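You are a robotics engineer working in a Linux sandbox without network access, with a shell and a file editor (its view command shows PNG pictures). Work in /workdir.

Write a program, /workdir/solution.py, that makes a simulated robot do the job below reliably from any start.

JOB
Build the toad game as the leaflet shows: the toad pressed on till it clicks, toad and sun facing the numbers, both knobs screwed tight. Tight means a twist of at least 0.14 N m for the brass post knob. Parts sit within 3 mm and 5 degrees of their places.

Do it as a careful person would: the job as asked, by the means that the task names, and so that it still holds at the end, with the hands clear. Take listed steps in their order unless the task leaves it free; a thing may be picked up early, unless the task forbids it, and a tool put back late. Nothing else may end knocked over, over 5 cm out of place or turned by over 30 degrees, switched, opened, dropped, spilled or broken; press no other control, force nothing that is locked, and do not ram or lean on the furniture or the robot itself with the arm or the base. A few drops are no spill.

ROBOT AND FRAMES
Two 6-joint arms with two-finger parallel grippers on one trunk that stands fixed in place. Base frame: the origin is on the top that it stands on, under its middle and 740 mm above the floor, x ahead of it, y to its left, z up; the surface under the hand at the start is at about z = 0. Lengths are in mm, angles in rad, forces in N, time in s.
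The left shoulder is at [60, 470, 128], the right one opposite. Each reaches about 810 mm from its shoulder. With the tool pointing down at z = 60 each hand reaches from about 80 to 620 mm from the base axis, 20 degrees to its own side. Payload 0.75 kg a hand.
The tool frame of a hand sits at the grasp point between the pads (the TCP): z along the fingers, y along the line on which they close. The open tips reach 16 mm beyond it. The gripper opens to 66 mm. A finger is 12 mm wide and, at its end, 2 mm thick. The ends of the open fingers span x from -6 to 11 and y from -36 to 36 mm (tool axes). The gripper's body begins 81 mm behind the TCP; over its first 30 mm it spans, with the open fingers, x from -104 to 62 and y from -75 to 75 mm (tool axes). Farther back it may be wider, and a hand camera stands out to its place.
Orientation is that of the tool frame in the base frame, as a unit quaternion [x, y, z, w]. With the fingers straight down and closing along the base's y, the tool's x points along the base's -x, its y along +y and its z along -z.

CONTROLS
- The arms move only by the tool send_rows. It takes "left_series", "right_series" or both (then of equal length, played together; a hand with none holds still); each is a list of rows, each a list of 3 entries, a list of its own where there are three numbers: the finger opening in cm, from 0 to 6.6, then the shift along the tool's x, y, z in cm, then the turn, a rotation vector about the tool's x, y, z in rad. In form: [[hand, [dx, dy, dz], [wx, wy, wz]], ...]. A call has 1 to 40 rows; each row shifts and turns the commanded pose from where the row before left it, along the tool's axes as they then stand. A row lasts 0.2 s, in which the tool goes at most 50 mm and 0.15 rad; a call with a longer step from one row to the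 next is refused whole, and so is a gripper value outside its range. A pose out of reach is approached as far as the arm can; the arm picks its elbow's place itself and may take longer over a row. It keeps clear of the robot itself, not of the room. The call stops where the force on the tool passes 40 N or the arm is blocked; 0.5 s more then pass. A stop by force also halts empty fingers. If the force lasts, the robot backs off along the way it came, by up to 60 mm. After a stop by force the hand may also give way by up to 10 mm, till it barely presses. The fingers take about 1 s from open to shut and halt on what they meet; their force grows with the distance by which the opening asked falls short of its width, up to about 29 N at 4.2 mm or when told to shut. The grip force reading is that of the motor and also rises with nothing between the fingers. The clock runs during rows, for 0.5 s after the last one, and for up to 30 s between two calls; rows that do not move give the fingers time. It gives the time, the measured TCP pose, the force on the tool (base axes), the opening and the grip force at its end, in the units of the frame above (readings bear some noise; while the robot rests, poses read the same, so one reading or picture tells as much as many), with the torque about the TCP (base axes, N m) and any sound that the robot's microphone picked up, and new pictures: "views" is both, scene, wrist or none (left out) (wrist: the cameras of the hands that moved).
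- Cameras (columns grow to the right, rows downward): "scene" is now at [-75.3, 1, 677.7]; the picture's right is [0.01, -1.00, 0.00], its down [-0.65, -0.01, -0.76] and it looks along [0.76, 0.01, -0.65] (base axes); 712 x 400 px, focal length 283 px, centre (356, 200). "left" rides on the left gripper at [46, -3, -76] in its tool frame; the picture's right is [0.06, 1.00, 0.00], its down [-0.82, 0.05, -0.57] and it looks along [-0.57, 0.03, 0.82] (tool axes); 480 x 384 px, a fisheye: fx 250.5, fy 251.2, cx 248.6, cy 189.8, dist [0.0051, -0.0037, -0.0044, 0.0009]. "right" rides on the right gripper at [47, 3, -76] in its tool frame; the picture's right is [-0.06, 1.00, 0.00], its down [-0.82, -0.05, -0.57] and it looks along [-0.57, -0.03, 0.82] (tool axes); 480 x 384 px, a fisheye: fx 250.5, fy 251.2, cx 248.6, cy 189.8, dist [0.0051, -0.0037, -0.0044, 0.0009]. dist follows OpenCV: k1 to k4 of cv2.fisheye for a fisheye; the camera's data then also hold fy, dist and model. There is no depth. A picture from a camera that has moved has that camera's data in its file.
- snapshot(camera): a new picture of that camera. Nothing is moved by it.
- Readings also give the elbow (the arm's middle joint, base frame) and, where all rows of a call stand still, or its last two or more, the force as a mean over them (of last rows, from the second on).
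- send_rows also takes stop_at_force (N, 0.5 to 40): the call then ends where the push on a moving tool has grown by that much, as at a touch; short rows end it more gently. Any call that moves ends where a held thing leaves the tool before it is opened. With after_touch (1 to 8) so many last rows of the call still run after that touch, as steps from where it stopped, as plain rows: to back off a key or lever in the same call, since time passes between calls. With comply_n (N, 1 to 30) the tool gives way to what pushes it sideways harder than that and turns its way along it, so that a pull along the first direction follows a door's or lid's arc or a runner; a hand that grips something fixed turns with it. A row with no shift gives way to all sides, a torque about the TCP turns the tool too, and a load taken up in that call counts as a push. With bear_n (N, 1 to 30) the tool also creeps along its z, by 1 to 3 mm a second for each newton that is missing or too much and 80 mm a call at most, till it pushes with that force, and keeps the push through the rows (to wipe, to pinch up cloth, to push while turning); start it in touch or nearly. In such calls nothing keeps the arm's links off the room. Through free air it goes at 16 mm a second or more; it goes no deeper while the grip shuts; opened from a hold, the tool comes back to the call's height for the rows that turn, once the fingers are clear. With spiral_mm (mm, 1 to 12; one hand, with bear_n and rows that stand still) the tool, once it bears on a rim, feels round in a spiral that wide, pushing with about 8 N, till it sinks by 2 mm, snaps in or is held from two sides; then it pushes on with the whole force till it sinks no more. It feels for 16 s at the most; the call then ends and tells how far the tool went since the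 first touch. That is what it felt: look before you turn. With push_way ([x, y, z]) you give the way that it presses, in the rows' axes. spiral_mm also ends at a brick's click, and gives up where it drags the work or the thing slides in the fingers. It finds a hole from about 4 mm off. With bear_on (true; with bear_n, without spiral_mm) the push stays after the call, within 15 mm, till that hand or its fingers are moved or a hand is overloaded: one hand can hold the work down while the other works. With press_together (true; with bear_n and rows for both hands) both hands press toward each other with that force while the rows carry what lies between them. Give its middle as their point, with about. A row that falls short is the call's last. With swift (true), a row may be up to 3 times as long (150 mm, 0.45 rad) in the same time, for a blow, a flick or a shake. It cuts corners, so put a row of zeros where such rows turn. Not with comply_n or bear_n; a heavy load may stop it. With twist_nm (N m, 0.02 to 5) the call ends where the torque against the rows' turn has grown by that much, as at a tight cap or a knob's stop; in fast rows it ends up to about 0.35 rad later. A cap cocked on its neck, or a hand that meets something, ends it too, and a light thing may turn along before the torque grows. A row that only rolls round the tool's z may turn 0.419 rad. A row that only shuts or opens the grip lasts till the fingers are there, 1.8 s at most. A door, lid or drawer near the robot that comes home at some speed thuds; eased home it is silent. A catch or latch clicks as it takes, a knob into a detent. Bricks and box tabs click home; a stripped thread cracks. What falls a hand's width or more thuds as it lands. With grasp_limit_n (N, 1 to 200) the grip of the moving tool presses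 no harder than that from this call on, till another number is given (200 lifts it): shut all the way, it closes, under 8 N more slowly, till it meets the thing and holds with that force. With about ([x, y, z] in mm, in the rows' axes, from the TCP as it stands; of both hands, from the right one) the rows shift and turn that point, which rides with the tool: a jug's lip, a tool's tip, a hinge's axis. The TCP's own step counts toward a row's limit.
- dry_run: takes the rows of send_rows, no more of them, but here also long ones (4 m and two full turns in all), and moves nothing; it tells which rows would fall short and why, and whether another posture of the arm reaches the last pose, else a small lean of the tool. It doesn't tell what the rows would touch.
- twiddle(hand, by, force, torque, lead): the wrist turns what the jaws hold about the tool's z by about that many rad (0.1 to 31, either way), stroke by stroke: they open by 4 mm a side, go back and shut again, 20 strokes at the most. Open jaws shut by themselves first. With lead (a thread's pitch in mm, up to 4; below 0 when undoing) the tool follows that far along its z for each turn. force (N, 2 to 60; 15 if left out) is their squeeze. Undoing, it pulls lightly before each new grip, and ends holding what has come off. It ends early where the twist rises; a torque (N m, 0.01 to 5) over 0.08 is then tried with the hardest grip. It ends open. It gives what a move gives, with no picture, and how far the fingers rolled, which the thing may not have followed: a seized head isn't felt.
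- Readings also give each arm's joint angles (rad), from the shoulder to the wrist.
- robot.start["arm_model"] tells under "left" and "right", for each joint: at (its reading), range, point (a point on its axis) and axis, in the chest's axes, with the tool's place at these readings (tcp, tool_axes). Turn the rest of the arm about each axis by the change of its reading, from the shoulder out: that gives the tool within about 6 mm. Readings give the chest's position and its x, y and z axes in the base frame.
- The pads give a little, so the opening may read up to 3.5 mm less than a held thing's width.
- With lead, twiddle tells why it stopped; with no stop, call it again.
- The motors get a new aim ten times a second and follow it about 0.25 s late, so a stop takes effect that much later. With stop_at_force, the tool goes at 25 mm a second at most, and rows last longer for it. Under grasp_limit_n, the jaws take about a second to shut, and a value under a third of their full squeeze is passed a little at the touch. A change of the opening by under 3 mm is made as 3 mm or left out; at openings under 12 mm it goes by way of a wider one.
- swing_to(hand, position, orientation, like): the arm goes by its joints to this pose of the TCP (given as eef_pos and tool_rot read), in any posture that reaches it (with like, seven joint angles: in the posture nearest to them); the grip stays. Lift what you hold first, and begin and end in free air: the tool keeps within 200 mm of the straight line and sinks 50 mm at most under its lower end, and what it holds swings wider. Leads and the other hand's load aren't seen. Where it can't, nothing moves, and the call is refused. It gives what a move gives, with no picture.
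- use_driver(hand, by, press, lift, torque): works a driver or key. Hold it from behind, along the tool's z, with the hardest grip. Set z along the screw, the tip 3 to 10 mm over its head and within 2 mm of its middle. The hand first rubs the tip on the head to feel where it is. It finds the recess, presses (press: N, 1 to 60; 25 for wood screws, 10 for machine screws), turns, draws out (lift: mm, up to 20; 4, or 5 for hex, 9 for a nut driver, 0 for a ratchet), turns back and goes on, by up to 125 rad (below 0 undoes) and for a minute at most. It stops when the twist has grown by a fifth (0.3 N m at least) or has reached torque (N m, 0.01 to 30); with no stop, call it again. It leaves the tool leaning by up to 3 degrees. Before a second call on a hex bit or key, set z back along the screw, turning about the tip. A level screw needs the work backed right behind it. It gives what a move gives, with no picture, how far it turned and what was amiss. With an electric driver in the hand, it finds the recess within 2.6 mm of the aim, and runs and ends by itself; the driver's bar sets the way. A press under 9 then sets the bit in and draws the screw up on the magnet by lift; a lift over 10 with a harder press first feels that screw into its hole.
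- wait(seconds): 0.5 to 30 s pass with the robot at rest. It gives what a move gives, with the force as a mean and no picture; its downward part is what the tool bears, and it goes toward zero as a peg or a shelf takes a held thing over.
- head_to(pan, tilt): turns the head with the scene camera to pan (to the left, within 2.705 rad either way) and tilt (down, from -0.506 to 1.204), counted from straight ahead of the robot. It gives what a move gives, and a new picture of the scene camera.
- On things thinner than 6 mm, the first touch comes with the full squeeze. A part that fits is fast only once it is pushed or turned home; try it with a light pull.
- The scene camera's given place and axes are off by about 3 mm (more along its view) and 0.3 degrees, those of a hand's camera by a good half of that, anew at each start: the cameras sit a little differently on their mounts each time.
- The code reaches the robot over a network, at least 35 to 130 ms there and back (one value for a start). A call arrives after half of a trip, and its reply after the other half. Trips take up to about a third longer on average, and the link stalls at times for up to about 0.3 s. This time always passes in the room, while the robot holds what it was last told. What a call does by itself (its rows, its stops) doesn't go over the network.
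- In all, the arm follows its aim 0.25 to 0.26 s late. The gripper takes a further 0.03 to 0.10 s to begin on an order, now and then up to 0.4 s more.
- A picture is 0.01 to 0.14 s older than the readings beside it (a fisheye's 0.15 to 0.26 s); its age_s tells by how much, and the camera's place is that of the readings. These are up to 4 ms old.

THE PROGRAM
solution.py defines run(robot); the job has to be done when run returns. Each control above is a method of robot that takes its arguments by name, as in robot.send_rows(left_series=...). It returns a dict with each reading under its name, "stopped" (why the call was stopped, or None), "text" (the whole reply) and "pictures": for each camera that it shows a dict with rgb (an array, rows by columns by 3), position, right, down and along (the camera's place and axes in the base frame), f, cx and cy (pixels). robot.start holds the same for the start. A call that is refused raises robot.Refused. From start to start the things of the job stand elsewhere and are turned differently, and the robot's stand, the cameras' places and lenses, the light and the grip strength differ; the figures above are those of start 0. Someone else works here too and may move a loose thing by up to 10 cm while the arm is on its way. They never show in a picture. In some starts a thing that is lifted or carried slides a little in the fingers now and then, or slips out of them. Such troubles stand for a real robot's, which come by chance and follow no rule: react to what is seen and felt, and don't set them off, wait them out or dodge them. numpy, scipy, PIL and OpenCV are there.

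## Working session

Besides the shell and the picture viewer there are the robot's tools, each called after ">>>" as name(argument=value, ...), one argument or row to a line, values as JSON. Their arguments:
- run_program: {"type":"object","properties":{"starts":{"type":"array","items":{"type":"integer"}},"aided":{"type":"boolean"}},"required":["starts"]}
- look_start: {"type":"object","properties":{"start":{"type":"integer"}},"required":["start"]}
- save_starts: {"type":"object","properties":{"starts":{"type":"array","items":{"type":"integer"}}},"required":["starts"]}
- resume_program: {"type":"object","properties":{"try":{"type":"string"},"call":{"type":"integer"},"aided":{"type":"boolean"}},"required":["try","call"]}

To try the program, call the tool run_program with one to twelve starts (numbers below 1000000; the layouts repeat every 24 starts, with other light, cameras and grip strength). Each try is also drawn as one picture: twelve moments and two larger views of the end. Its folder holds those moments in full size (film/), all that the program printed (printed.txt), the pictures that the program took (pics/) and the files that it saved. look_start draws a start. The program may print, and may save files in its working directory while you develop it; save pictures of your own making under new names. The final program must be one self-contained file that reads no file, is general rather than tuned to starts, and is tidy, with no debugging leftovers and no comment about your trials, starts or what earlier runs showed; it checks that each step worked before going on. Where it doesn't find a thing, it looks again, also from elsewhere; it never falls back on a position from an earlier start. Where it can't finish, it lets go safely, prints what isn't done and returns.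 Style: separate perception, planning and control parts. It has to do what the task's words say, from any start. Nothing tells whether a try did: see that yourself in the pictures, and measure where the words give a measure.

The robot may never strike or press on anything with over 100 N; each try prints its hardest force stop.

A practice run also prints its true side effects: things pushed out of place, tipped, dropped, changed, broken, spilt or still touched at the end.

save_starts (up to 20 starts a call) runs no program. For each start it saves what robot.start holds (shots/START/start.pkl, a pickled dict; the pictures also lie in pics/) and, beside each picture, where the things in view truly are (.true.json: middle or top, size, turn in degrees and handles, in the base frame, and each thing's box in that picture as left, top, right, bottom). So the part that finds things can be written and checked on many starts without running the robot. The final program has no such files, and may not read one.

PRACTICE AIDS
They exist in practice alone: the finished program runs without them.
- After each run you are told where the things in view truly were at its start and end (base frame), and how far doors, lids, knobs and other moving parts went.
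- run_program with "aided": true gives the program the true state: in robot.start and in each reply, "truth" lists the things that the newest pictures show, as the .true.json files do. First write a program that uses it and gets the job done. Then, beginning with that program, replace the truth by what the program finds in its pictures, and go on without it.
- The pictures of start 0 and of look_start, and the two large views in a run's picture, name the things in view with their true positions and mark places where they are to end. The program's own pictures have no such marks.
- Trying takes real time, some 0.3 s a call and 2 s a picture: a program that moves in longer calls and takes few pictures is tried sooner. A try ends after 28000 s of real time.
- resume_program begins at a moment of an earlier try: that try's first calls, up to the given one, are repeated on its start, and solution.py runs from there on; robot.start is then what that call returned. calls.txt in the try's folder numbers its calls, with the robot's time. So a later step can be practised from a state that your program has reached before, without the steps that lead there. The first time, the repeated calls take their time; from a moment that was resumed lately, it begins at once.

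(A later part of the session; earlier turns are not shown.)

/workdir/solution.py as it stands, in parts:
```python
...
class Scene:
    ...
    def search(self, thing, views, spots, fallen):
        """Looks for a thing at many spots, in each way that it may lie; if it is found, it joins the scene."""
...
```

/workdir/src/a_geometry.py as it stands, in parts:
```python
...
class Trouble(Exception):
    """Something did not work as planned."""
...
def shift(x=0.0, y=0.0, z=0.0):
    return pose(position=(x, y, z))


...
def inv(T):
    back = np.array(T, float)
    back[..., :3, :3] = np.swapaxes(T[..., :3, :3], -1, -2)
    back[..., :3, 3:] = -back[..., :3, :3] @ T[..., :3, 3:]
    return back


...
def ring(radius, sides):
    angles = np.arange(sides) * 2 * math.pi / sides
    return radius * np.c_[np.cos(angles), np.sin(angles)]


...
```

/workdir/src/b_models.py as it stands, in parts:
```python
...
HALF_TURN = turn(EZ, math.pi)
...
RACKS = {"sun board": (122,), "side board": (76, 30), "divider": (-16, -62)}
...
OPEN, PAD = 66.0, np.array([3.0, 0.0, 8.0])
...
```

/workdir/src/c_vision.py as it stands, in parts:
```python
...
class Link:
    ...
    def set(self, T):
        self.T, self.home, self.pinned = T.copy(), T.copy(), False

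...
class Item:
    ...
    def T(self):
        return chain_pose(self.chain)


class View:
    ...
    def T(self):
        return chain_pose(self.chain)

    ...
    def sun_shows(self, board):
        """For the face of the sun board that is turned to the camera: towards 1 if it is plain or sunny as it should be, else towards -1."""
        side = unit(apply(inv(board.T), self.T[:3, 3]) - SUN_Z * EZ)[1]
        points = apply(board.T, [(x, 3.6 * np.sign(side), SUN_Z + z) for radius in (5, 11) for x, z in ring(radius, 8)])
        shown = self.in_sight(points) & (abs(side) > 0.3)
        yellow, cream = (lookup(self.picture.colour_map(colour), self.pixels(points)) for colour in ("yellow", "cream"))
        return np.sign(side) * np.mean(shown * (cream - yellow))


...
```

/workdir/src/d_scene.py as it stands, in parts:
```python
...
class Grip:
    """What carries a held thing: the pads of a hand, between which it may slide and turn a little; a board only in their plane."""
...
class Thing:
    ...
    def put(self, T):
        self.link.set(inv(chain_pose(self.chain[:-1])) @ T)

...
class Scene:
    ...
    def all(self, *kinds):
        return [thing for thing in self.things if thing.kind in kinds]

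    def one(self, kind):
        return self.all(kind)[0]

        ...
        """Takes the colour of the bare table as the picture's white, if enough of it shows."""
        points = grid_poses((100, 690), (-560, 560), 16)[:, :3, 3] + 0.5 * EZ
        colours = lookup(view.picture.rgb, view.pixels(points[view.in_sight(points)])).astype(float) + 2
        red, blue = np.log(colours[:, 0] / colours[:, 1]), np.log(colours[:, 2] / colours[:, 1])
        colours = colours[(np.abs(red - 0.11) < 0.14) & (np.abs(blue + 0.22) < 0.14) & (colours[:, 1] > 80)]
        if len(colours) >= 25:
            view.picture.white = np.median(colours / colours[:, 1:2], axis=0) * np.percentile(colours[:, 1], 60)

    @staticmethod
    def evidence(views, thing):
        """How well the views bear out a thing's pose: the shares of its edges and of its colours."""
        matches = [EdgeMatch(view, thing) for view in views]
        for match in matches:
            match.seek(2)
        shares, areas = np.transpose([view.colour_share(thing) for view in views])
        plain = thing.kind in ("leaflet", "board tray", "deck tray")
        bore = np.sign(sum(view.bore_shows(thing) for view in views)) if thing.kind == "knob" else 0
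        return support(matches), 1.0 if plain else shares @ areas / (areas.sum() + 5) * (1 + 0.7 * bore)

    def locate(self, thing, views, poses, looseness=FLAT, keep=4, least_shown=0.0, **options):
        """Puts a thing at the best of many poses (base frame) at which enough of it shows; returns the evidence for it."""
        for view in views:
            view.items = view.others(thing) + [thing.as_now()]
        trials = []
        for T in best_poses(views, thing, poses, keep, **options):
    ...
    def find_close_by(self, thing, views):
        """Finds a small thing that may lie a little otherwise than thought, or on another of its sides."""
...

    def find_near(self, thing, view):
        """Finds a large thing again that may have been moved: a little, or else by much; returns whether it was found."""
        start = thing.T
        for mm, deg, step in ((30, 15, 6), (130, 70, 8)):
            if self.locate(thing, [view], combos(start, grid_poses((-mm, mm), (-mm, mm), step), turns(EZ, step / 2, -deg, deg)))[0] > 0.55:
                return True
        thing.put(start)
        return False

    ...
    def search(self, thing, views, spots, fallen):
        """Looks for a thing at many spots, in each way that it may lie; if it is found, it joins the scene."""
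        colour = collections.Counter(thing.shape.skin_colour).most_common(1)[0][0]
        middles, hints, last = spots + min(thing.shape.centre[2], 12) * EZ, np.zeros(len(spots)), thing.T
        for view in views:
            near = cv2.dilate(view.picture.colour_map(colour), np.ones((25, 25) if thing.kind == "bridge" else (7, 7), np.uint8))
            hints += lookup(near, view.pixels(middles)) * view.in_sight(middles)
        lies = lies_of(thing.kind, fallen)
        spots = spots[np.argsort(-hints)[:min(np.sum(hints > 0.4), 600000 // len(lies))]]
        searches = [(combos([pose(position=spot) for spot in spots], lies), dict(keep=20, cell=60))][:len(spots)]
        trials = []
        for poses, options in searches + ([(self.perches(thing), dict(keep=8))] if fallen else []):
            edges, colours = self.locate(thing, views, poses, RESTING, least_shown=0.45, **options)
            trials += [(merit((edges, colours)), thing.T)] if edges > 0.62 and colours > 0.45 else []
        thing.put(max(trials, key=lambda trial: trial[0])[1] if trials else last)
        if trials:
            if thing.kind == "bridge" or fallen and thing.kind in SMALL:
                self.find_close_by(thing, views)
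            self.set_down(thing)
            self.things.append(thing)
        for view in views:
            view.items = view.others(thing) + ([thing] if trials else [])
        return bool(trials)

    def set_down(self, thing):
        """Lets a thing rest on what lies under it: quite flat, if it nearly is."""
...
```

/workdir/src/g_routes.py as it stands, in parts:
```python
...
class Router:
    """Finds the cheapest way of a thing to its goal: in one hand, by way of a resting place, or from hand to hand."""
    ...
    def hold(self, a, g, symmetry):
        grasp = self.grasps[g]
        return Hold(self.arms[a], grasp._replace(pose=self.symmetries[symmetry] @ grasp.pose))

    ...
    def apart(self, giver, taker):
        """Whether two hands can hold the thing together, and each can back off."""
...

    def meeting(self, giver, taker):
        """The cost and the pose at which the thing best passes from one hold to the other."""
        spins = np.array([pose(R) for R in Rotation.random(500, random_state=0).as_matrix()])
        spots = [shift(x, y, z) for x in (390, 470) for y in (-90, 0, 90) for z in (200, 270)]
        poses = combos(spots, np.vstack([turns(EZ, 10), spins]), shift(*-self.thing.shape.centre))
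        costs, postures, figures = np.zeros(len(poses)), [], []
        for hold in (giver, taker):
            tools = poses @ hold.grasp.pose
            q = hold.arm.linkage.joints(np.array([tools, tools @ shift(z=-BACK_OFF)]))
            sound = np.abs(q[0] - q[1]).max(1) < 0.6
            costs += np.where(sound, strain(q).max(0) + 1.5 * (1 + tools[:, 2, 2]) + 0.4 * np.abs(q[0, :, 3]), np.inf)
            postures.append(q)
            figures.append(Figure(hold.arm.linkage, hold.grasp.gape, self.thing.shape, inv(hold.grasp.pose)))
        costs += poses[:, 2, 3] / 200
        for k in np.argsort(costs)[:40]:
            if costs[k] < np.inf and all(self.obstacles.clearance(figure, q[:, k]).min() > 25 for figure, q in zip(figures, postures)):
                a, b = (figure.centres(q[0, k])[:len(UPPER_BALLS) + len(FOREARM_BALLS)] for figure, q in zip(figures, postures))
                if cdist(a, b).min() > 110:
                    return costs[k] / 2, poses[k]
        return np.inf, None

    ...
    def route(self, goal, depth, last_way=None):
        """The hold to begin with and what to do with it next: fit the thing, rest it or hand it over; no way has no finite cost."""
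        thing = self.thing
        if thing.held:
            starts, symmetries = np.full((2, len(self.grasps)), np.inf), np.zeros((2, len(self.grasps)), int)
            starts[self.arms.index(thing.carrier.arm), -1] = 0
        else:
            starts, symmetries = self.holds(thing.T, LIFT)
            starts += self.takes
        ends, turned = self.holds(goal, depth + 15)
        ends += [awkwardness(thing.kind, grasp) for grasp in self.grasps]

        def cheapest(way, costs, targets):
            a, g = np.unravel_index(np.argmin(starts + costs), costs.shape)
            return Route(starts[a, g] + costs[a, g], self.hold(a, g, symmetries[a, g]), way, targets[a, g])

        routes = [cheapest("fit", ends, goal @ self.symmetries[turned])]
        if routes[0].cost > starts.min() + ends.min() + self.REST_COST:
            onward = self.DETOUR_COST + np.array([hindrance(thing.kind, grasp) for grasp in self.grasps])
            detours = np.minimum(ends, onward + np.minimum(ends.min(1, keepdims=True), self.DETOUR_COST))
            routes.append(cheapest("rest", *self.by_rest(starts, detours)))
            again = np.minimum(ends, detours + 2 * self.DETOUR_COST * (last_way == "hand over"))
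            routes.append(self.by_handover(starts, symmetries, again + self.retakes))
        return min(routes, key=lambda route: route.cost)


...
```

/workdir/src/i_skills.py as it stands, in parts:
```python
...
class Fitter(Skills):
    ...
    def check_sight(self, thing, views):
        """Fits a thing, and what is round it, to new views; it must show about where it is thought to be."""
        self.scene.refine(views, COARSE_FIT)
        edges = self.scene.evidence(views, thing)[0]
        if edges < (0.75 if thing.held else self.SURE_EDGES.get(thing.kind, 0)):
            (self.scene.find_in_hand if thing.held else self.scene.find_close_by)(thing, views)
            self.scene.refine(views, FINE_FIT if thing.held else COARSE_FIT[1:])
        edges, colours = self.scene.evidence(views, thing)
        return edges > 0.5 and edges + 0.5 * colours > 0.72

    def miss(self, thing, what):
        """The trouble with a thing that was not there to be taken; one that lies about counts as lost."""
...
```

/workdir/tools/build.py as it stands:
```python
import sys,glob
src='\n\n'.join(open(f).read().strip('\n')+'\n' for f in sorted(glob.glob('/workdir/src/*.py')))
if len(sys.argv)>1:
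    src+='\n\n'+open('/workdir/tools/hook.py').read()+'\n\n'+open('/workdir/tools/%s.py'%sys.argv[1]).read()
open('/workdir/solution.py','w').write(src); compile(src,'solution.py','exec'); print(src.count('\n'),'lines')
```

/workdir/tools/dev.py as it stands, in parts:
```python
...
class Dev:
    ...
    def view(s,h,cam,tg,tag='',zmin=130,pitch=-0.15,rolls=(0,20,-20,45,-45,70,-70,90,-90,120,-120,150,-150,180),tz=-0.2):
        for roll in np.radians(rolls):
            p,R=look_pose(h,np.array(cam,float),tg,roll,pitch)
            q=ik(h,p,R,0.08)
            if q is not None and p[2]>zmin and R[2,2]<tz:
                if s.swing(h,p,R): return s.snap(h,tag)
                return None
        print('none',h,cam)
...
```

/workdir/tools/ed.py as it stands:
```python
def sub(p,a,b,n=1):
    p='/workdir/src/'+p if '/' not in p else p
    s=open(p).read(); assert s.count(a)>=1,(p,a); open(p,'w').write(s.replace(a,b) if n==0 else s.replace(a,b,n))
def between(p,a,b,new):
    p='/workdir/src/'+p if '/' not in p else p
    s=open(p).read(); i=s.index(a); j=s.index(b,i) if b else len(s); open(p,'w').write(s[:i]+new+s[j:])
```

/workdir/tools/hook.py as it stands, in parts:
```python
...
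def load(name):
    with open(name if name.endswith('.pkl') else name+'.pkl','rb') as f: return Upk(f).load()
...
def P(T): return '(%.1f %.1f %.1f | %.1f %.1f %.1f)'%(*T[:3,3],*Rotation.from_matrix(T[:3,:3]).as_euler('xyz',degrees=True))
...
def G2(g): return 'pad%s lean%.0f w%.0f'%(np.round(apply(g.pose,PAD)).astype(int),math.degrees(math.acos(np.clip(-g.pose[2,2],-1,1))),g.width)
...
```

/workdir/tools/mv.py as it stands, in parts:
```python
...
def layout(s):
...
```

View /workdir/view/a.png

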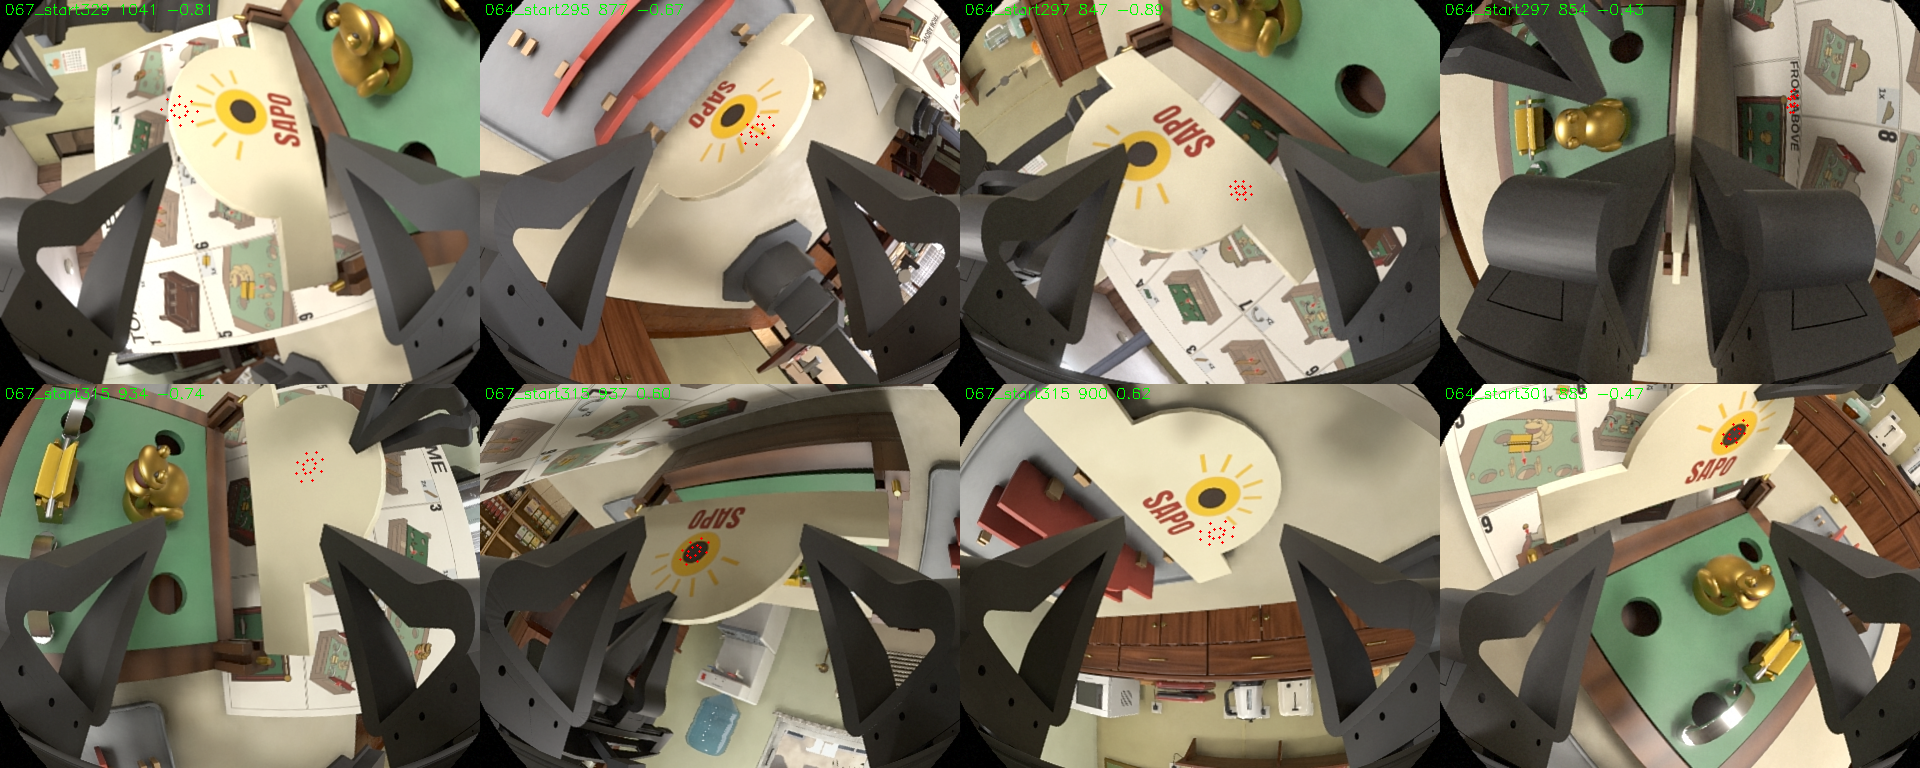

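```bash
cd /workdir && cat > /tmp/e2.py <<'EOF'
exec(open('/workdir/tools/ed.py').read())
sub('c_vision.py','for radius in (5, 11) for x, z in ring(radius, 8)','for x, z in ring(13.5, 16)')
sub('d_scene.py','''    def find_near(self, thing, view):''','''    @staticmethod
    def faces_right(thing, views):
        """Whether the sun board, if that is the thing, has its sun where it is thought to be; if not, it is taken as turned round."""
        if thing.kind == "sun board" and sum(view.sun_shows(thing) for view in views) < -0.5:
            thing.put(thing.T @ HALF_TURN)
            return False
        return True

    def find_near(self, thing, view):''')
sub('d_scene.py','''                self.find_close_by(thing, views)
            self.set_down(thing)
''','''                self.find_close_by(thing, views)
            self.faces_right(thing, views)
            self.set_down(thing)
''')
sub('i_skills.py','''        edges, colours = self.scene.evidence(views, thing)
        return edges > 0.5 and''','''        edges, colours = self.scene.evidence(views, thing)
        if edges > 0.7 and not self.scene.faces_right(thing, views):
            raise Trouble("the sun board faces the other way")
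        return edges > 0.5 and''')
sub('g_routes.py','''    def meeting(self, giver, taker):''','''    def blocking(self, ends):
        """By arm and grasp: whether a hand that holds the thing so keeps the other from the grasps that are best to fit it with."""
        blocks = []
        for a, costs in ((1, ends[1] + self.retakes), (0, ends[0] + self.retakes)):
            takers = [self.hold(a, g, k).grasp for g in np.argsort(costs)[:2] if costs[g] < np.inf for k in range(len(self.symmetries))]
            blocks.append([not any(self.apart(giver, taker) for taker in takers) for giver in self.grasps])
        return np.array(blocks)

    def meeting(self, giver, taker):''')
sub('g_routes.py','''            detours = np.minimum(ends, onward + np.minimum(ends.min(1, keepdims=True), self.DETOUR_COST))
''','''            if thing.kind in RACKS:
                onward = onward + self.DETOUR_COST * self.blocking(ends)
            detours = np.minimum(ends, onward + np.minimum(ends.min(1, keepdims=True), self.DETOUR_COST))
''')
EOF
python3 /tmp/e2.py; cat > /tmp/d2.py <<'EOF'
exec(open('/workdir/tools/mv.py').read())
J=load('/workdir/runs/067_start320/c1290')
th=[t for t in J.scene.all('side board') if not t.link.pinned][0]; cab=J.scene.one('cabinet'); goal=cab.T@J.open_places['side board'][0]
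last=None
for k in range(6):
    t0=time.time(); r=Router(J.planner,th).route(goal,40,last)
    print(r.hold.arm.side,r.way,'%.1f'%r.cost,G2(r.hold.grasp),P(r.target),r.taker and G2(r.taker.grasp),'%.1fs'%(time.time()-t0))
    if r.way=='fit' and th.held: break
    def give(h):
        for a in J.station.arms: a.load=None
        h.arm.opening=h.grasp.width; g=Grip(h.arm); th.carrier=g; th.link.set(inv(shift(*PAD))@inv(h.grasp.pose)); h.arm.load=th
    if not th.held: give(r.hold)
    else: give(r.taker); last=r.way
EOF
python3 /tmp/d2.py
```

```text
left hand over 40.4 pad[ 0  4 27] lean90 w53 (372.1 14.9 185.6 | 53.1 28.9 30.3) pad[-76   0  27] lean30 w6 0.1s
left hand over 37.9 pad[ 0  5 27] lean90 w53 (372.1 14.9 185.6 | 53.1 28.9 30.3) pad[-76   0  27] lean30 w6 0.1s
right hand over 8.9 pad[-76   0  27] lean30 w6 (399.7 89.4 174.4 | -20.8 -0.4 85.5) pad[ 0  0 41] lean15 w6 0.1s
left fit 1.1 pad[ 0  0 41] lean15 w6 (429.5 72.8 66.0 | -0.0 0.0 179.7) None 0.0s
```

```bash
cd /workdir && python3 tools/build.py && wc -l solution.py && python3 - <<'EOF'
import ast,re,collections
s=open('/workdir/solution.py').read(); t=ast.parse(s)
names=collections.Counter(re.findall(r'[A-Za-z_]\w*',s))
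for n in ast.walk(t):
    if isinstance(n,(ast.FunctionDef,ast.ClassDef)) and names[n.name]<2: print('unused',n.name)
    if isinstance(n,ast.Assign):
        for tg in n.targets:
            for m in ast.walk(tg):
                if isinstance(m,ast.Name) and names[m.id]<2: print('unused var',m.id,n.lineno)
                if isinstance(m,ast.Attribute) and names[m.attr]<2: print('unused attr',m.attr,n.lineno)
print(max(len(l) for l in s.split('\n')))
print([l for l in s.split('\n') if re.search(r'open\(|truth|start \d|trial run|debug|TODO',l)])
EOF
sed -n 1,40p solution.py; (python3 tools/sim.py 4 | tail -4) & (python3 tools/sim.py 17 | tail -4); wait
```

```text
3032 lines
3032 solution.py
unused run
154
[]
"""Builds the toad game with two arms.

Perception fits models of the things to the pictures of all three cameras, planning chooses grasps, viewpoints
and free paths among them, and control carries these out, looking after each step whether it has worked.
"""
import collections
import copy
import functools
import itertools
import math

import cv2
import numpy as np
from scipy import ndimage
from scipy.spatial import ConvexHull
from scipy.spatial.distance import cdist
from scipy.spatial.transform import Rotation


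class Trouble(Exception):
    """Something did not work as planned."""


# =============================================================================
# GEOMETRY: poses are 4 x 4 matrices, lengths are mm, angles rad
# =============================================================================
DEG = math.pi / 180
EX, EY, EZ = np.eye(3)


def unit(v):
    v = np.asarray(v, float)
    return v / np.maximum(np.linalg.norm(v, axis=-1, keepdims=True), 1e-12)


def norm(v):
    return float(np.linalg.norm(v))


def wrap(angle, period=2 * math.pi):
17 [430. -50.] pull18/c8 pull18/c3 divi:L !!Built in: divider. divi:L divi:Rh !!Built in: divider. deck:R !!Built in: deck. knob:R knob:L toad:R !!The toad has clicked. !!Built in: toad. whee:R !!Built in: wheel. brid:L !!Built in: bridge. brid:L brid:R !!Built in: bridge. sun :L !!Trouble: the sun board faces the other way. sun :Rh sun :Lh sun :Rh !!Trouble: the sun board faces the other way. STOP | calls 523 pics 174 t 827 cpu 61 
4 [440.  55.] pull24/c7 pull24/c3 pull13/c0 divi:L !!Built in: divider. divi:L !!Built in: divider. deck:R !!Built in: deck. knob:R knob:L toad:R !!The toad has clicked. !!Built in: toad. whee:R whee:L !!Built in: wheel. brid:L !!Built in: bridge. brid:L !!Built in: bridge. sun :L !!Built in: sun board. side:L !!Built in: side board. side:L side:Rh !!Built in: side board. knob:L !!The knob stands a twist of 0.30 N m. !!The knob stands a twist of 0.30 N m. !!Built in: knob. knob:R !!The knob stands a twist of 0.30 N m. !!The knob stands a twist of 0.30 N m. !!Built in: knob. | calls 830 pics 249 t 1247 cpu 67 
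```

```bash
cd /workdir && cat src/h_station.py
```

```text
# =============================================================================
# CONTROL: the arms and cameras
# =============================================================================
class Arm:
    """One arm: its readings, what is believed of its true pose, and what it holds.

    The true pose follows from the read joint angles, their constant errors, and a drift that holds
    near the posture in which it was last seen. Postures are true joint angles.
    """
    # In rad: for each 100 mm of the hand's lever about a joint, and the least friction.
    SAG, DRAG, FRICTION = 1e-3 * np.array([(0, 4.1, 2.0, 9.0, 4.0, 0), (0, 2.6, 2.0, 0, 0, 0), (2.6, 4.0, 3.0, 2.0, 2.2, 2.5)])
    DRIFT_MM, DRIFT_DEG, DRIFT_REACH, DRIFT_SHARED = 2.0, 0.5, 350.0, 45.0

    def __init__(self, side, start):
        self.side = side
        self.linkage = Linkage(np.add(start["chest position"], start["arm_model"][side]["point"][1]))
        self.errors = [Link(np.eye(4)) for _ in JOINT_AXES]
        self.picture, self.commanded, self.adrift = Picture(start["pictures"][side]), self.reported(start), True
        self.nominal_mount = inv(self.commanded) @ self.picture.reported
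        self.mount, self.drift = Link(self.nominal_mount), Link(np.eye(4))
        self.bias, self.ways = np.zeros(6), np.zeros(6)
        self.read, self.drift_origin, self.anchor = np.zeros(6), np.zeros(6), (np.zeros(6), np.eye(4))
        self.asked, self.load, self.tare, self._blinds = OPEN, None, np.eye(4), {}
        self.note(start)
        self.sight_fingers()

    def sight_fingers(self):
        """Finds the camera's true place on the hand from the fingers' edges in its picture."""
        fingers = Item(Shape(finger_solids(self.opening), 1.5), [])
        matches = fit([(View(self.picture, [self.mount], [fingers]), fingers)], {self.mount: (2.5, 0.2)}, (11, 8, 5.6, *COARSE_FIT))
        self.mount.set(self.mount.T if support(matches) > 0.55 else self.nominal_mount)

    def reported(self, reply):
        return pose(Rotation.from_quat(reply[self.side + "_tool_rot"]).as_matrix(), reply[self.side + "_eef_pos"])

    def note(self, reply):
        self.opening, self.force = reply[self.side + "_grip_width"], np.array(reply[self.side + "_force"])
        self.reading = self.reported(reply)
        self.twist = -self.reading[:3, 2] @ reply[self.side + "_ft_torque"]
        self.note_pose(self.reading @ self.tare)

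    def note_picture(self, picture):
        """The camera's place is given more finely than the tool's, so later readings are counted from it."""
        self.tare = inv(self.reading) @ picture.reported @ inv(self.nominal_mount)
        self.note_pose(self.reading @ self.tare)

    def note_pose(self, T):
        read = self.linkage.joints(T, limited=False)
        if joint_distance(read, self.read) < 0.15:
            return
        drift, self.read = self.drift_at(read + self.offsets), read
        if joint_distance(self.posture, self.drift_origin) > self.DRIFT_SHARED:
            self.drift, self.drift_origin = Link(drift), self.posture
        joints = [Link(length @ turn(axis, angle)) for length, axis, angle in zip(self.linkage.lengths, JOINT_AXES, self.linkage.signs * read)]
        self.chain = [*itertools.chain(*zip(joints, self.errors)), Link(shift(z=HAND)), self.drift]

    @property
    def offsets(self):
        return self.linkage.signs * [rotvec(link.T) @ axis for link, axis in zip(self.errors, JOINT_AXES)]

    @property
    def posture(self):
        return self.read + self.offsets

    @property
    def T(self):
        return chain_pose(self.chain)

    def _kept(self, posture):
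        return math.exp(-(joint_distance(posture, self.anchor[0]) / self.DRIFT_REACH) ** 2)

    def drift_at(self, posture):
        if self.drift.covariance.any():
            self.anchor = (self.posture, self.drift.T)
        return blend(np.eye(4), self.anchor[1], self._kept(posture))

    @property
    def free(self):
        doubt = math.sqrt(1 - 0.85 * self._kept(self.posture) ** 2) if not self.drift.covariance.any() else 1.0
        return {self.drift: (self.DRIFT_MM * doubt, self.DRIFT_DEG * doubt)}

    def posture_for(self, T):
        """The posture that brings the tool truly to a pose."""
        rough = self.linkage.joints(T, limited=False)
        return self.linkage.joints(T @ inv(self.drift_at(rough)), limited=False)

    def miss(self, T):
        """How far the pads are from where a pose of the tool has them; or the foot of a load, whose height counts less."""
        if self.load is None:
            return max(norm(apply(self.T, PAD) - apply(T, PAD)), 60 * gap_between(self.T, T)[1])
        marks = apply(self.load.in_hand, self.load.shape.marks)
        return np.abs((apply(self.T, marks) - apply(T, marks)) * (1, 1, 0.35)).max()

    def figure(self, without=()):
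        opening = max(self.opening, self.asked)
        if self.load is None or self.load in without:
            return Figure(self.linkage, opening)
        return Figure(self.linkage, opening, self.load.shape, self.load.in_hand)

    def items(self):
        hand = hand_shape(2 * round(self.opening / 2))
        return [Item(UPPER_ARM_SHAPE, self.chain[:4]), Item(FOREARM_SHAPE, self.chain[:6]), Item(hand, self.chain)]

    def blind(self):
        """Where the fingers stand in the picture of the hand's camera."""
        key = round(self.opening)
        if key not in self._blinds:
            fingers = Item(Shape(finger_solids(key), 8.0), [])
            depth = View(self.picture, [self.mount]).depth_map([fingers], step=2)
            self._blinds[key] = cv2.dilate(np.isfinite(depth).astype(np.uint8), np.ones((9, 9), np.uint8))
        return self._blinds[key]

    def lags(self, postures):
        """How far gravity draws each joint beyond its command, and how far friction holds it back."""
        frames = self.linkage.frames(postures)
        hand = frames[5][..., :3, 3] + 70 * frames[5][..., :3, 2]
        levers = self.linkage.signs * np.stack([np.sum(np.cross(EZ, hand - T[..., :3, 3]) * (T[..., :3, :3] @ axis), axis=-1)
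                                                for T, axis in zip(frames, JOINT_AXES)], axis=-1) / 100
        return self.SAG * levers + self.bias, np.maximum(self.DRAG * np.abs(levers), self.FRICTION)

    @property
    def slack(self):
        """The joint angles to command so that the arm stays where it is without strain."""
        return self.read - self.lags(self.read)[0]

    def commands(self, postures):
        """The poses to command so that the joints, which lag by their friction, pass through these postures."""
        lag = self.read - self.linkage.joints(self.commanded, limited=False)
        rest, self.ways, course = self.read, np.zeros(6), []
        for goal, sag, friction in zip(postures - self.offsets, *self.lags(postures)):
            moving = np.abs(goal - rest) * JOINT_WEIGHT > 0.15
            self.ways = np.where(moving, np.sign(goal - rest), self.ways)
            lag = np.where(moving, sag - self.ways * friction, lag)
            rest = np.where(moving, goal, rest)
            course.append(rest - lag)
        return self.linkage.tool(np.array(course))

    def learn(self, goal):
        """Corrects the joints' lags by how far a free move has missed its goal."""
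        self.bias = self.bias + 0.25 * np.clip(self.posture - goal, -0.012, 0.012) * np.abs(self.ways)

    def unlearn(self):
        """Keeps only so much of that correction as holds in any posture."""
        self.bias = np.clip(self.bias, -0.006, 0.006)


def eased(effort):
    """The shares of a move that are done after each row, for a move that would take so many rows at full pace."""
    count = max(1, math.floor(effort))
    while True:
        k = np.arange(count)
        speeds = np.minimum(1, np.minimum(k + 1, count - k) / 3)
        if speeds.sum() >= effort:
            return np.cumsum(speeds) / speeds.sum()
        count += 1


class Station:
    """The robot: it plays motions and takes views."""
    MM_PER_RAD, CALM_S, BLOCKED_MM = 290.0, 0.5, 4.0

    def __init__(self, robot, scene):
        self.robot, self.scene = robot, scene
        self.arms = [Arm(side, robot.start) for side in ("left", "right")]
        self.head, self.whites, self.swaying, self.sounds = Link(np.eye(4)), {}, False, ""

    def order(self, control, **arguments):
        """Calls a control of the robot and notes its readings."""
        try:
            reply = getattr(self.robot, control)(**arguments)
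        except self.robot.Refused as refusal:
            raise Trouble(f"the robot refused {control}: {refusal}") from None
        self.swaying = True
        self.sounds += "".join(line for line in reply["text"].splitlines() if line.startswith("heard"))
        for arm in self.arms:
            arm.note(reply)
        return reply

    def check_loads(self):
        """Notices when the fingers have lost what they held."""
        for arm in self.arms:
            thing = arm.load
            if thing is not None and thing.held and thing.carrier.arm is arm and arm.opening < 0.4 * thing.carrier.width:
                self.scene.forget(thing)
                arm.load = None
                raise Trouble(f"the {thing.kind} slipped out of the {arm.side} hand")

    def look(self, arm=None):
        """A view through a hand's camera, or through the scene camera."""
        camera = "scene" if arm is None else arm.side
        if self.swaying or any(other.load for other in self.arms):
            self.order("wait", seconds=self.CALM_S)
            self.swaying = False
            self.check_loads()
        picture = Picture(self.robot.snapshot(camera=camera)["pictures"][camera])
        if arm is not None:
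            arm.note_picture(picture)
        items = [thing.as_now() for thing in self.scene.things]
        items += [item for other in self.arms if other is not arm for item in other.items()]
        if arm is None:
            view = View(picture, [Link(picture.reported), Link(self.head.T)], items)
            view.free = {view.chain[1]: (1.0, 0.1)}
        else:
            view = View(picture, arm.chain + [arm.mount], items, arm.blind(), arm.free)
            if not arm.drift.covariance.any():
                self.scene.align(view, arm.drift)
        picture.white = self.whites.get(camera, picture.white)
        self.scene.balance(view)
        self.whites[camera] = picture.white
        return view

    def play(self, courses, **options):
        """Commands the arms through poses, one a row if they are near enough; returns why they stopped short, if they did."""
        def steps(arm, poses):
            return np.round([step_between(A, B) for A, B in zip([arm.commanded, *poses], poses)], 9)

        def rows_needed(step):
            return int(max(norm(step[:3]) / 49, norm(step[3:]) / (0.147 if step[:5].any() else 0.415))) + 1

        counts = np.max([[rows_needed(step) for step in steps(arm, course)] for arm, course in courses.items()], axis=0)
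        series = {arm: steps(arm, [blend(A, B, (k + 1) / count) for A, B, count in zip([arm.commanded, *course], course, counts)
                                   for k in range(count)]) for arm, course in courses.items()}
        for first in range(0, counts.sum(), 40):
            rows = {arm.side + "_series": [[arm.asked / 10, (step[:3] / 10).tolist(), step[3:].tolist()] for step in rows[first:first + 40]]
                    for arm, rows in series.items()}
            reply = self.order("send_rows", **rows, **options)
            if reply["stopped"]:
                break
        for arm, course in courses.items():
            arm.commanded, arm.adrift = (arm.reported(reply), True) if reply["stopped"] else (course[-1], arm.adrift)
        self.check_loads()
        return reply["stopped"]

    def roll(self, arm, angle, pace, **options):
        """Turns a hand about its own axis, at a pace in rad a row; returns why it stopped short, if it did."""
        angles = np.linspace(0, angle, math.ceil(abs(angle) / pace) + 1)[1:]
        return self.play({arm: arm.commanded @ turn(EZ, angles)}, **options)

    def swing(self, arm, T):
        """Commands an arm by its joints to a near pose, which it follows more exactly than a row."""
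        like = np.insert(arm.linkage.joints(T, limited=False), 2, 0)
        reply = self.order("swing_to", hand=arm.side, position=T[:3, 3].tolist(), like=like.tolist(),
                           orientation=Rotation.from_matrix(T[:3, :3]).as_quat().tolist())
        arm.commanded, arm.adrift = (arm.reported(reply), True) if reply["stopped"] else (T, False)
        return reply["stopped"]

    def creep(self, courses):
        """Like play, but one pose after the other by the joints, as far as the robot allows that."""
        for arm, course in courses.items():
            for T in course:
                try:
                    stopped = self.swing(arm, T)
                except Trouble:
                    stopped = self.play({arm: [T]})
                self.check_loads()
                if stopped:
                    return stopped
        return None

    def recentre(self, arm):
        """Makes the commanded pose known again, at one in which the arm stays without strain."""
        arm.adrift = False
        self.swing(arm, arm.linkage.tool(arm.slack))

    def follow(self, paths, pace=32.0, free=True, exact=False):
        """Moves the arms along closely spaced postures, at a pace in mm a row; returns why they stopped short."""
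        efforts = []
        for arm, path in paths.items():
            tools = arm.linkage.tool(path)
            angles = Rotation.from_matrix((inv(tools[:-1]) @ tools[1:])[:, :3, :3]).magnitude()
            efforts += [np.linalg.norm(np.diff(tools[:, :3, 3], axis=0), axis=1), angles * self.MM_PER_RAD]
        marks = np.r_[0, np.cumsum(np.max(efforts, axis=0) + 1e-6)] / pace
        times = eased(marks[-1]) * marks[-1]
        courses = {arm: arm.commands(np.array([np.interp(times, marks, joint) for joint in path.T]).T) for arm, path in paths.items()}
        stopped = self.creep(courses) if exact else self.play(courses)
        for arm, path in paths.items() if free and not stopped else ():
            arm.learn(path[-1])
        return stopped

    def line(self, arm, T):
        """Postures along which the tool goes straight from where it is to a pose."""
        distance, angle = gap_between(arm.T, T)
        start, goal = arm.linkage.tool(arm.posture), arm.linkage.tool(arm.posture_for(T))
        shares = np.linspace(0, 1, 2 + int(max(distance, angle * self.MM_PER_RAD) / 5))
        return arm.linkage.joints(np.array([blend(start, goal, share) for share in shares]), limited=False)

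    def settle(self, arm, T, tolerance, tries):
        """Brings the tool straight to a pose, and corrects till it is there; returns by how much it misses."""
        for _ in range(tries):
            if arm.miss(T) < tolerance:
                break
            if self.follow({arm: self.line(arm, T)}, pace=16.0, exact=gap_between(arm.T, T)[0] < 7):
                raise Trouble(f"the {arm.side} hand met something")
        if arm.miss(T) > self.BLOCKED_MM:
            arm.unlearn()
        return arm.miss(T)

    def relax(self, arm):
        """Takes the strain off a hand that presses on something, without moving it."""
        if arm.adrift:
            self.recentre(arm)
        else:
            self.play({arm: [arm.linkage.tool(arm.slack)]})

    def bear(self, arm, force, rows=10, **options):
        """Pushes straight down with a force."""
        self.play({arm: [arm.commanded] * rows}, bear_n=force, push_way=(-arm.T[2, :3]).tolist(), **options)
        arm.adrift = True

    def set_fingers(self, arms, opening):
        for arm in arms:
            arm.asked = opening
        self.play({arm: [arm.commanded] for arm in arms})
```

```bash
cd /workdir && grep -n "evidence" tools/sim.py | cut -c1-200; sed -i '0,/^Scene.evidence/s//View.sun_shows=lambda *a:0\nScene.evidence/' tools/sim.py; grep -n "sun_shows" tools/sim.py; cat /tmp/simall.sh
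```

```text
44:Station.look=_look; Scene.refine=lambda *a,**k:[]; Scene.evidence=staticmethod(lambda *a:(0.9,0.9)); Scene.locate=lambda *a,**k:(0.9,0.9); Scene.find_near=lambda *a:True
cd /workdir
(for n in 0 2 4 6 8 10 12 14 16 18 20 22; do python3 tools/sim.py $n; done > /tmp/simA.txt 2>&1) & (for n in 9 19 1 3 5 7 11 13 15 17 21 23; do python3 tools/sim.py $n; done > /tmp/simB.txt 2>&1) & wait
cat /tmp/simA.txt /tmp/simB.txt | sed 's/!!Built in: [a-z ]*\. //g; s/!!The knob stands a twist of 0.30 N m. //g; s/!!The toad has clicked. //' | sort -n | cut -c1-300
```

```bash
cd /workdir && sed -i '44s/^/View.sun_shows=lambda *a:0; /' tools/sim.py && timeout 570 bash /tmp/simall.sh
```

```text
(no output)
```

```bash
cd /workdir && sleep 60; pgrep -fa sim.py; cat /tmp/simA.txt /tmp/simB.txt | sed 's/!!Built in: [a-z ]*\. //g; s/!!The knob stands a twist of 0.30 N m. //g; s/!!The toad has clicked. //' | sort -n | cut -c1-260
```

```text
0 [430.  11.] pull9/c0 divi:L divi:L divi:Rh deck:R knob:R knob:L views1 toad:R whee:R views1 whee:R brid:L brid:L sun :L side:L side:L side:Rh knob:R knob:L room2.4 | calls 767 pics 217 t 1162 cpu 55 
1 [430. -45.] pull23/c6 pull24/c5 pull14/c0 divi:L divi:L divi:Rh deck:R knob:R knob:L toad:R whee:R brid:L brid:L brid:R sun :L side:L side:L side:Rh knob:R knob:L room2.3 | calls 847 pics 253 t 1299 cpu 53 
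2 [470. -43.] pull19/c1 pull12/c9 pull14/c15 divi:L divi:L divi:Rh deck:R knob:R knob:L toad:R whee:R brid:L brid:L brid:R sun :L side:L side:L side:Rh knob:L room2.5 knob:R | calls 830 pics 245 t 1248 cpu 76 
3 [430. -44.] pull13/c0 divi:L divi:L divi:Rh deck:R knob:R knob:L toad:R whee:R brid:L brid:L brid:R sun :L side:L side:L side:Rh knob:L room2.3 knob:R | calls 775 pics 221 t 1182 cpu 61 
4 [440.  55.] pull24/c7 pull24/c3 pull13/c0 divi:L divi:L deck:R knob:R knob:L toad:R whee:R whee:L brid:L brid:L sun :L side:L side:L side:Rh knob:L knob:R | calls 830 pics 249 t 1247 cpu 62 
5 [430.  56.] pull5/c0 divi:L divi:L deck:R knob:R knob:L toad:R whee:R brid:L brid:L sun :L side:L side:L side:Rh knob:L knob:R | calls 737 pics 210 t 1101 cpu 60 
6 [430.  60.] pull20/c14 pull7/c0 divi:L divi:L deck:R knob:R knob:L toad:R whee:R whee:L brid:L brid:L sun :L side:L side:L side:Rh knob:L knob:R | calls 793 pics 230 t 1185 cpu 74 
7 [430.  12.] pull16/c16 pull16/c23 divi:L divi:L deck:R knob:R knob:L toad:R whee:R brid:L brid:L sun :L side:L side:L side:Rh knob:R knob:L | calls 769 pics 227 t 1158 cpu 52 
8 [430. -45.] pull21/c6 pull13/c6 divi:L divi:L divi:Rh deck:R knob:R knob:L views1 toad:R whee:R brid:L brid:L brid:R sun :L side:L side:L side:Rh knob:L room2.4 | calls 694 pics 213 t 1058 cpu 75 
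9 [430.  69.] pull11/c0 pull19/c1 divi:L divi:L deck:R knob:R knob:L toad:R whee:R whee:L brid:L brid:L sun :L side:L side:L side:Rh knob:L knob:R | calls 797 pics 232 t 1236 cpu 65 
10 [430.  50.] pull14/c22 pull20/c29 divi:L divi:L deck:R knob:R knob:L views1 toad:R whee:R brid:L brid:L sun :L side:L side:L side:Rh knob:L knob:R | calls 775 pics 228 t 1159 cpu 64 
11 [430.  12.] divi:L divi:L divi:Rh deck:R knob:R knob:L views1 toad:R whee:R views1 whee:R brid:L brid:L sun :L side:L side:L side:Rh knob:R knob:L room2.4 | calls 746 pics 210 t 1139 cpu 62 
12 [430.   6.] pull6/c0 divi:L divi:L divi:Rh deck:R knob:R knob:L views1 toad:R whee:R brid:L brid:L sun :L side:L side:L side:Rh knob:R knob:L room2.4 | calls 747 pics 213 t 1159 cpu 60 
13 [430. -44.] pull24/c7 pull7/c0 divi:L divi:L divi:Rh deck:R knob:R knob:L toad:R whee:R brid:L brid:L brid:R sun :L side:L side:L side:Rh knob:L room2.4 knob:R | calls 806 pics 234 t 1228 cpu 60 
14 [430. -43.] pull29/c2 pull7/c0 divi:L divi:L divi:Rh deck:R knob:R knob:L views1 toad:R whee:R brid:L brid:L brid:R sun :L side:L side:L side:Rh knob:R knob:L room2.4 | calls 806 pics 235 t 1209 cpu 61 
15 [430.  54.] pull19/c6 pull8/c0 divi:L divi:L deck:R knob:R knob:L toad:R whee:R whee:L brid:L brid:L sun :L side:L side:L side:Rh knob:L knob:R | calls 792 pics 230 t 1195 cpu 78 
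19 [430. -42.] pull25/c10 pull13/c9 divi:L divi:L divi:Rh deck:R knob:R knob:L toad:R brid:L brid:L brid:R sun :L side:L side:L side:Rh knob:L knob:R | calls 777 pics 223 t 1181 cpu 59 
```

```bash
cd /workdir && cat > /tmp/d3.py <<'EOF'
exec(open('/workdir/tools/mv.py').read())
for n in (8,19): print(n,sorted(o[0] for o in layout(n)))
EOF
python3 /tmp/d3.py; pkill -f sim.py; python3 tools/build.py; cp solution.py /tmp/final_v3.py; rm -rf /tmp/src_bak21; cp -r src /tmp/src_bak21; grep -c "DEV\|truth" solution.py
```

```text
8 ['board tray', 'bridge', 'bridge', 'cabinet', 'deck', 'deck tray', 'divider', 'divider', 'knob', 'leaflet', 'side board', 'side board', 'sun board', 'toad', 'wheel']
19 ['board tray', 'bridge', 'bridge', 'cabinet', 'deck', 'deck tray', 'divider', 'divider', 'knob', 'knob', 'leaflet', 'side board', 'side board', 'sun board', 'toad']
3032 lines
0
```

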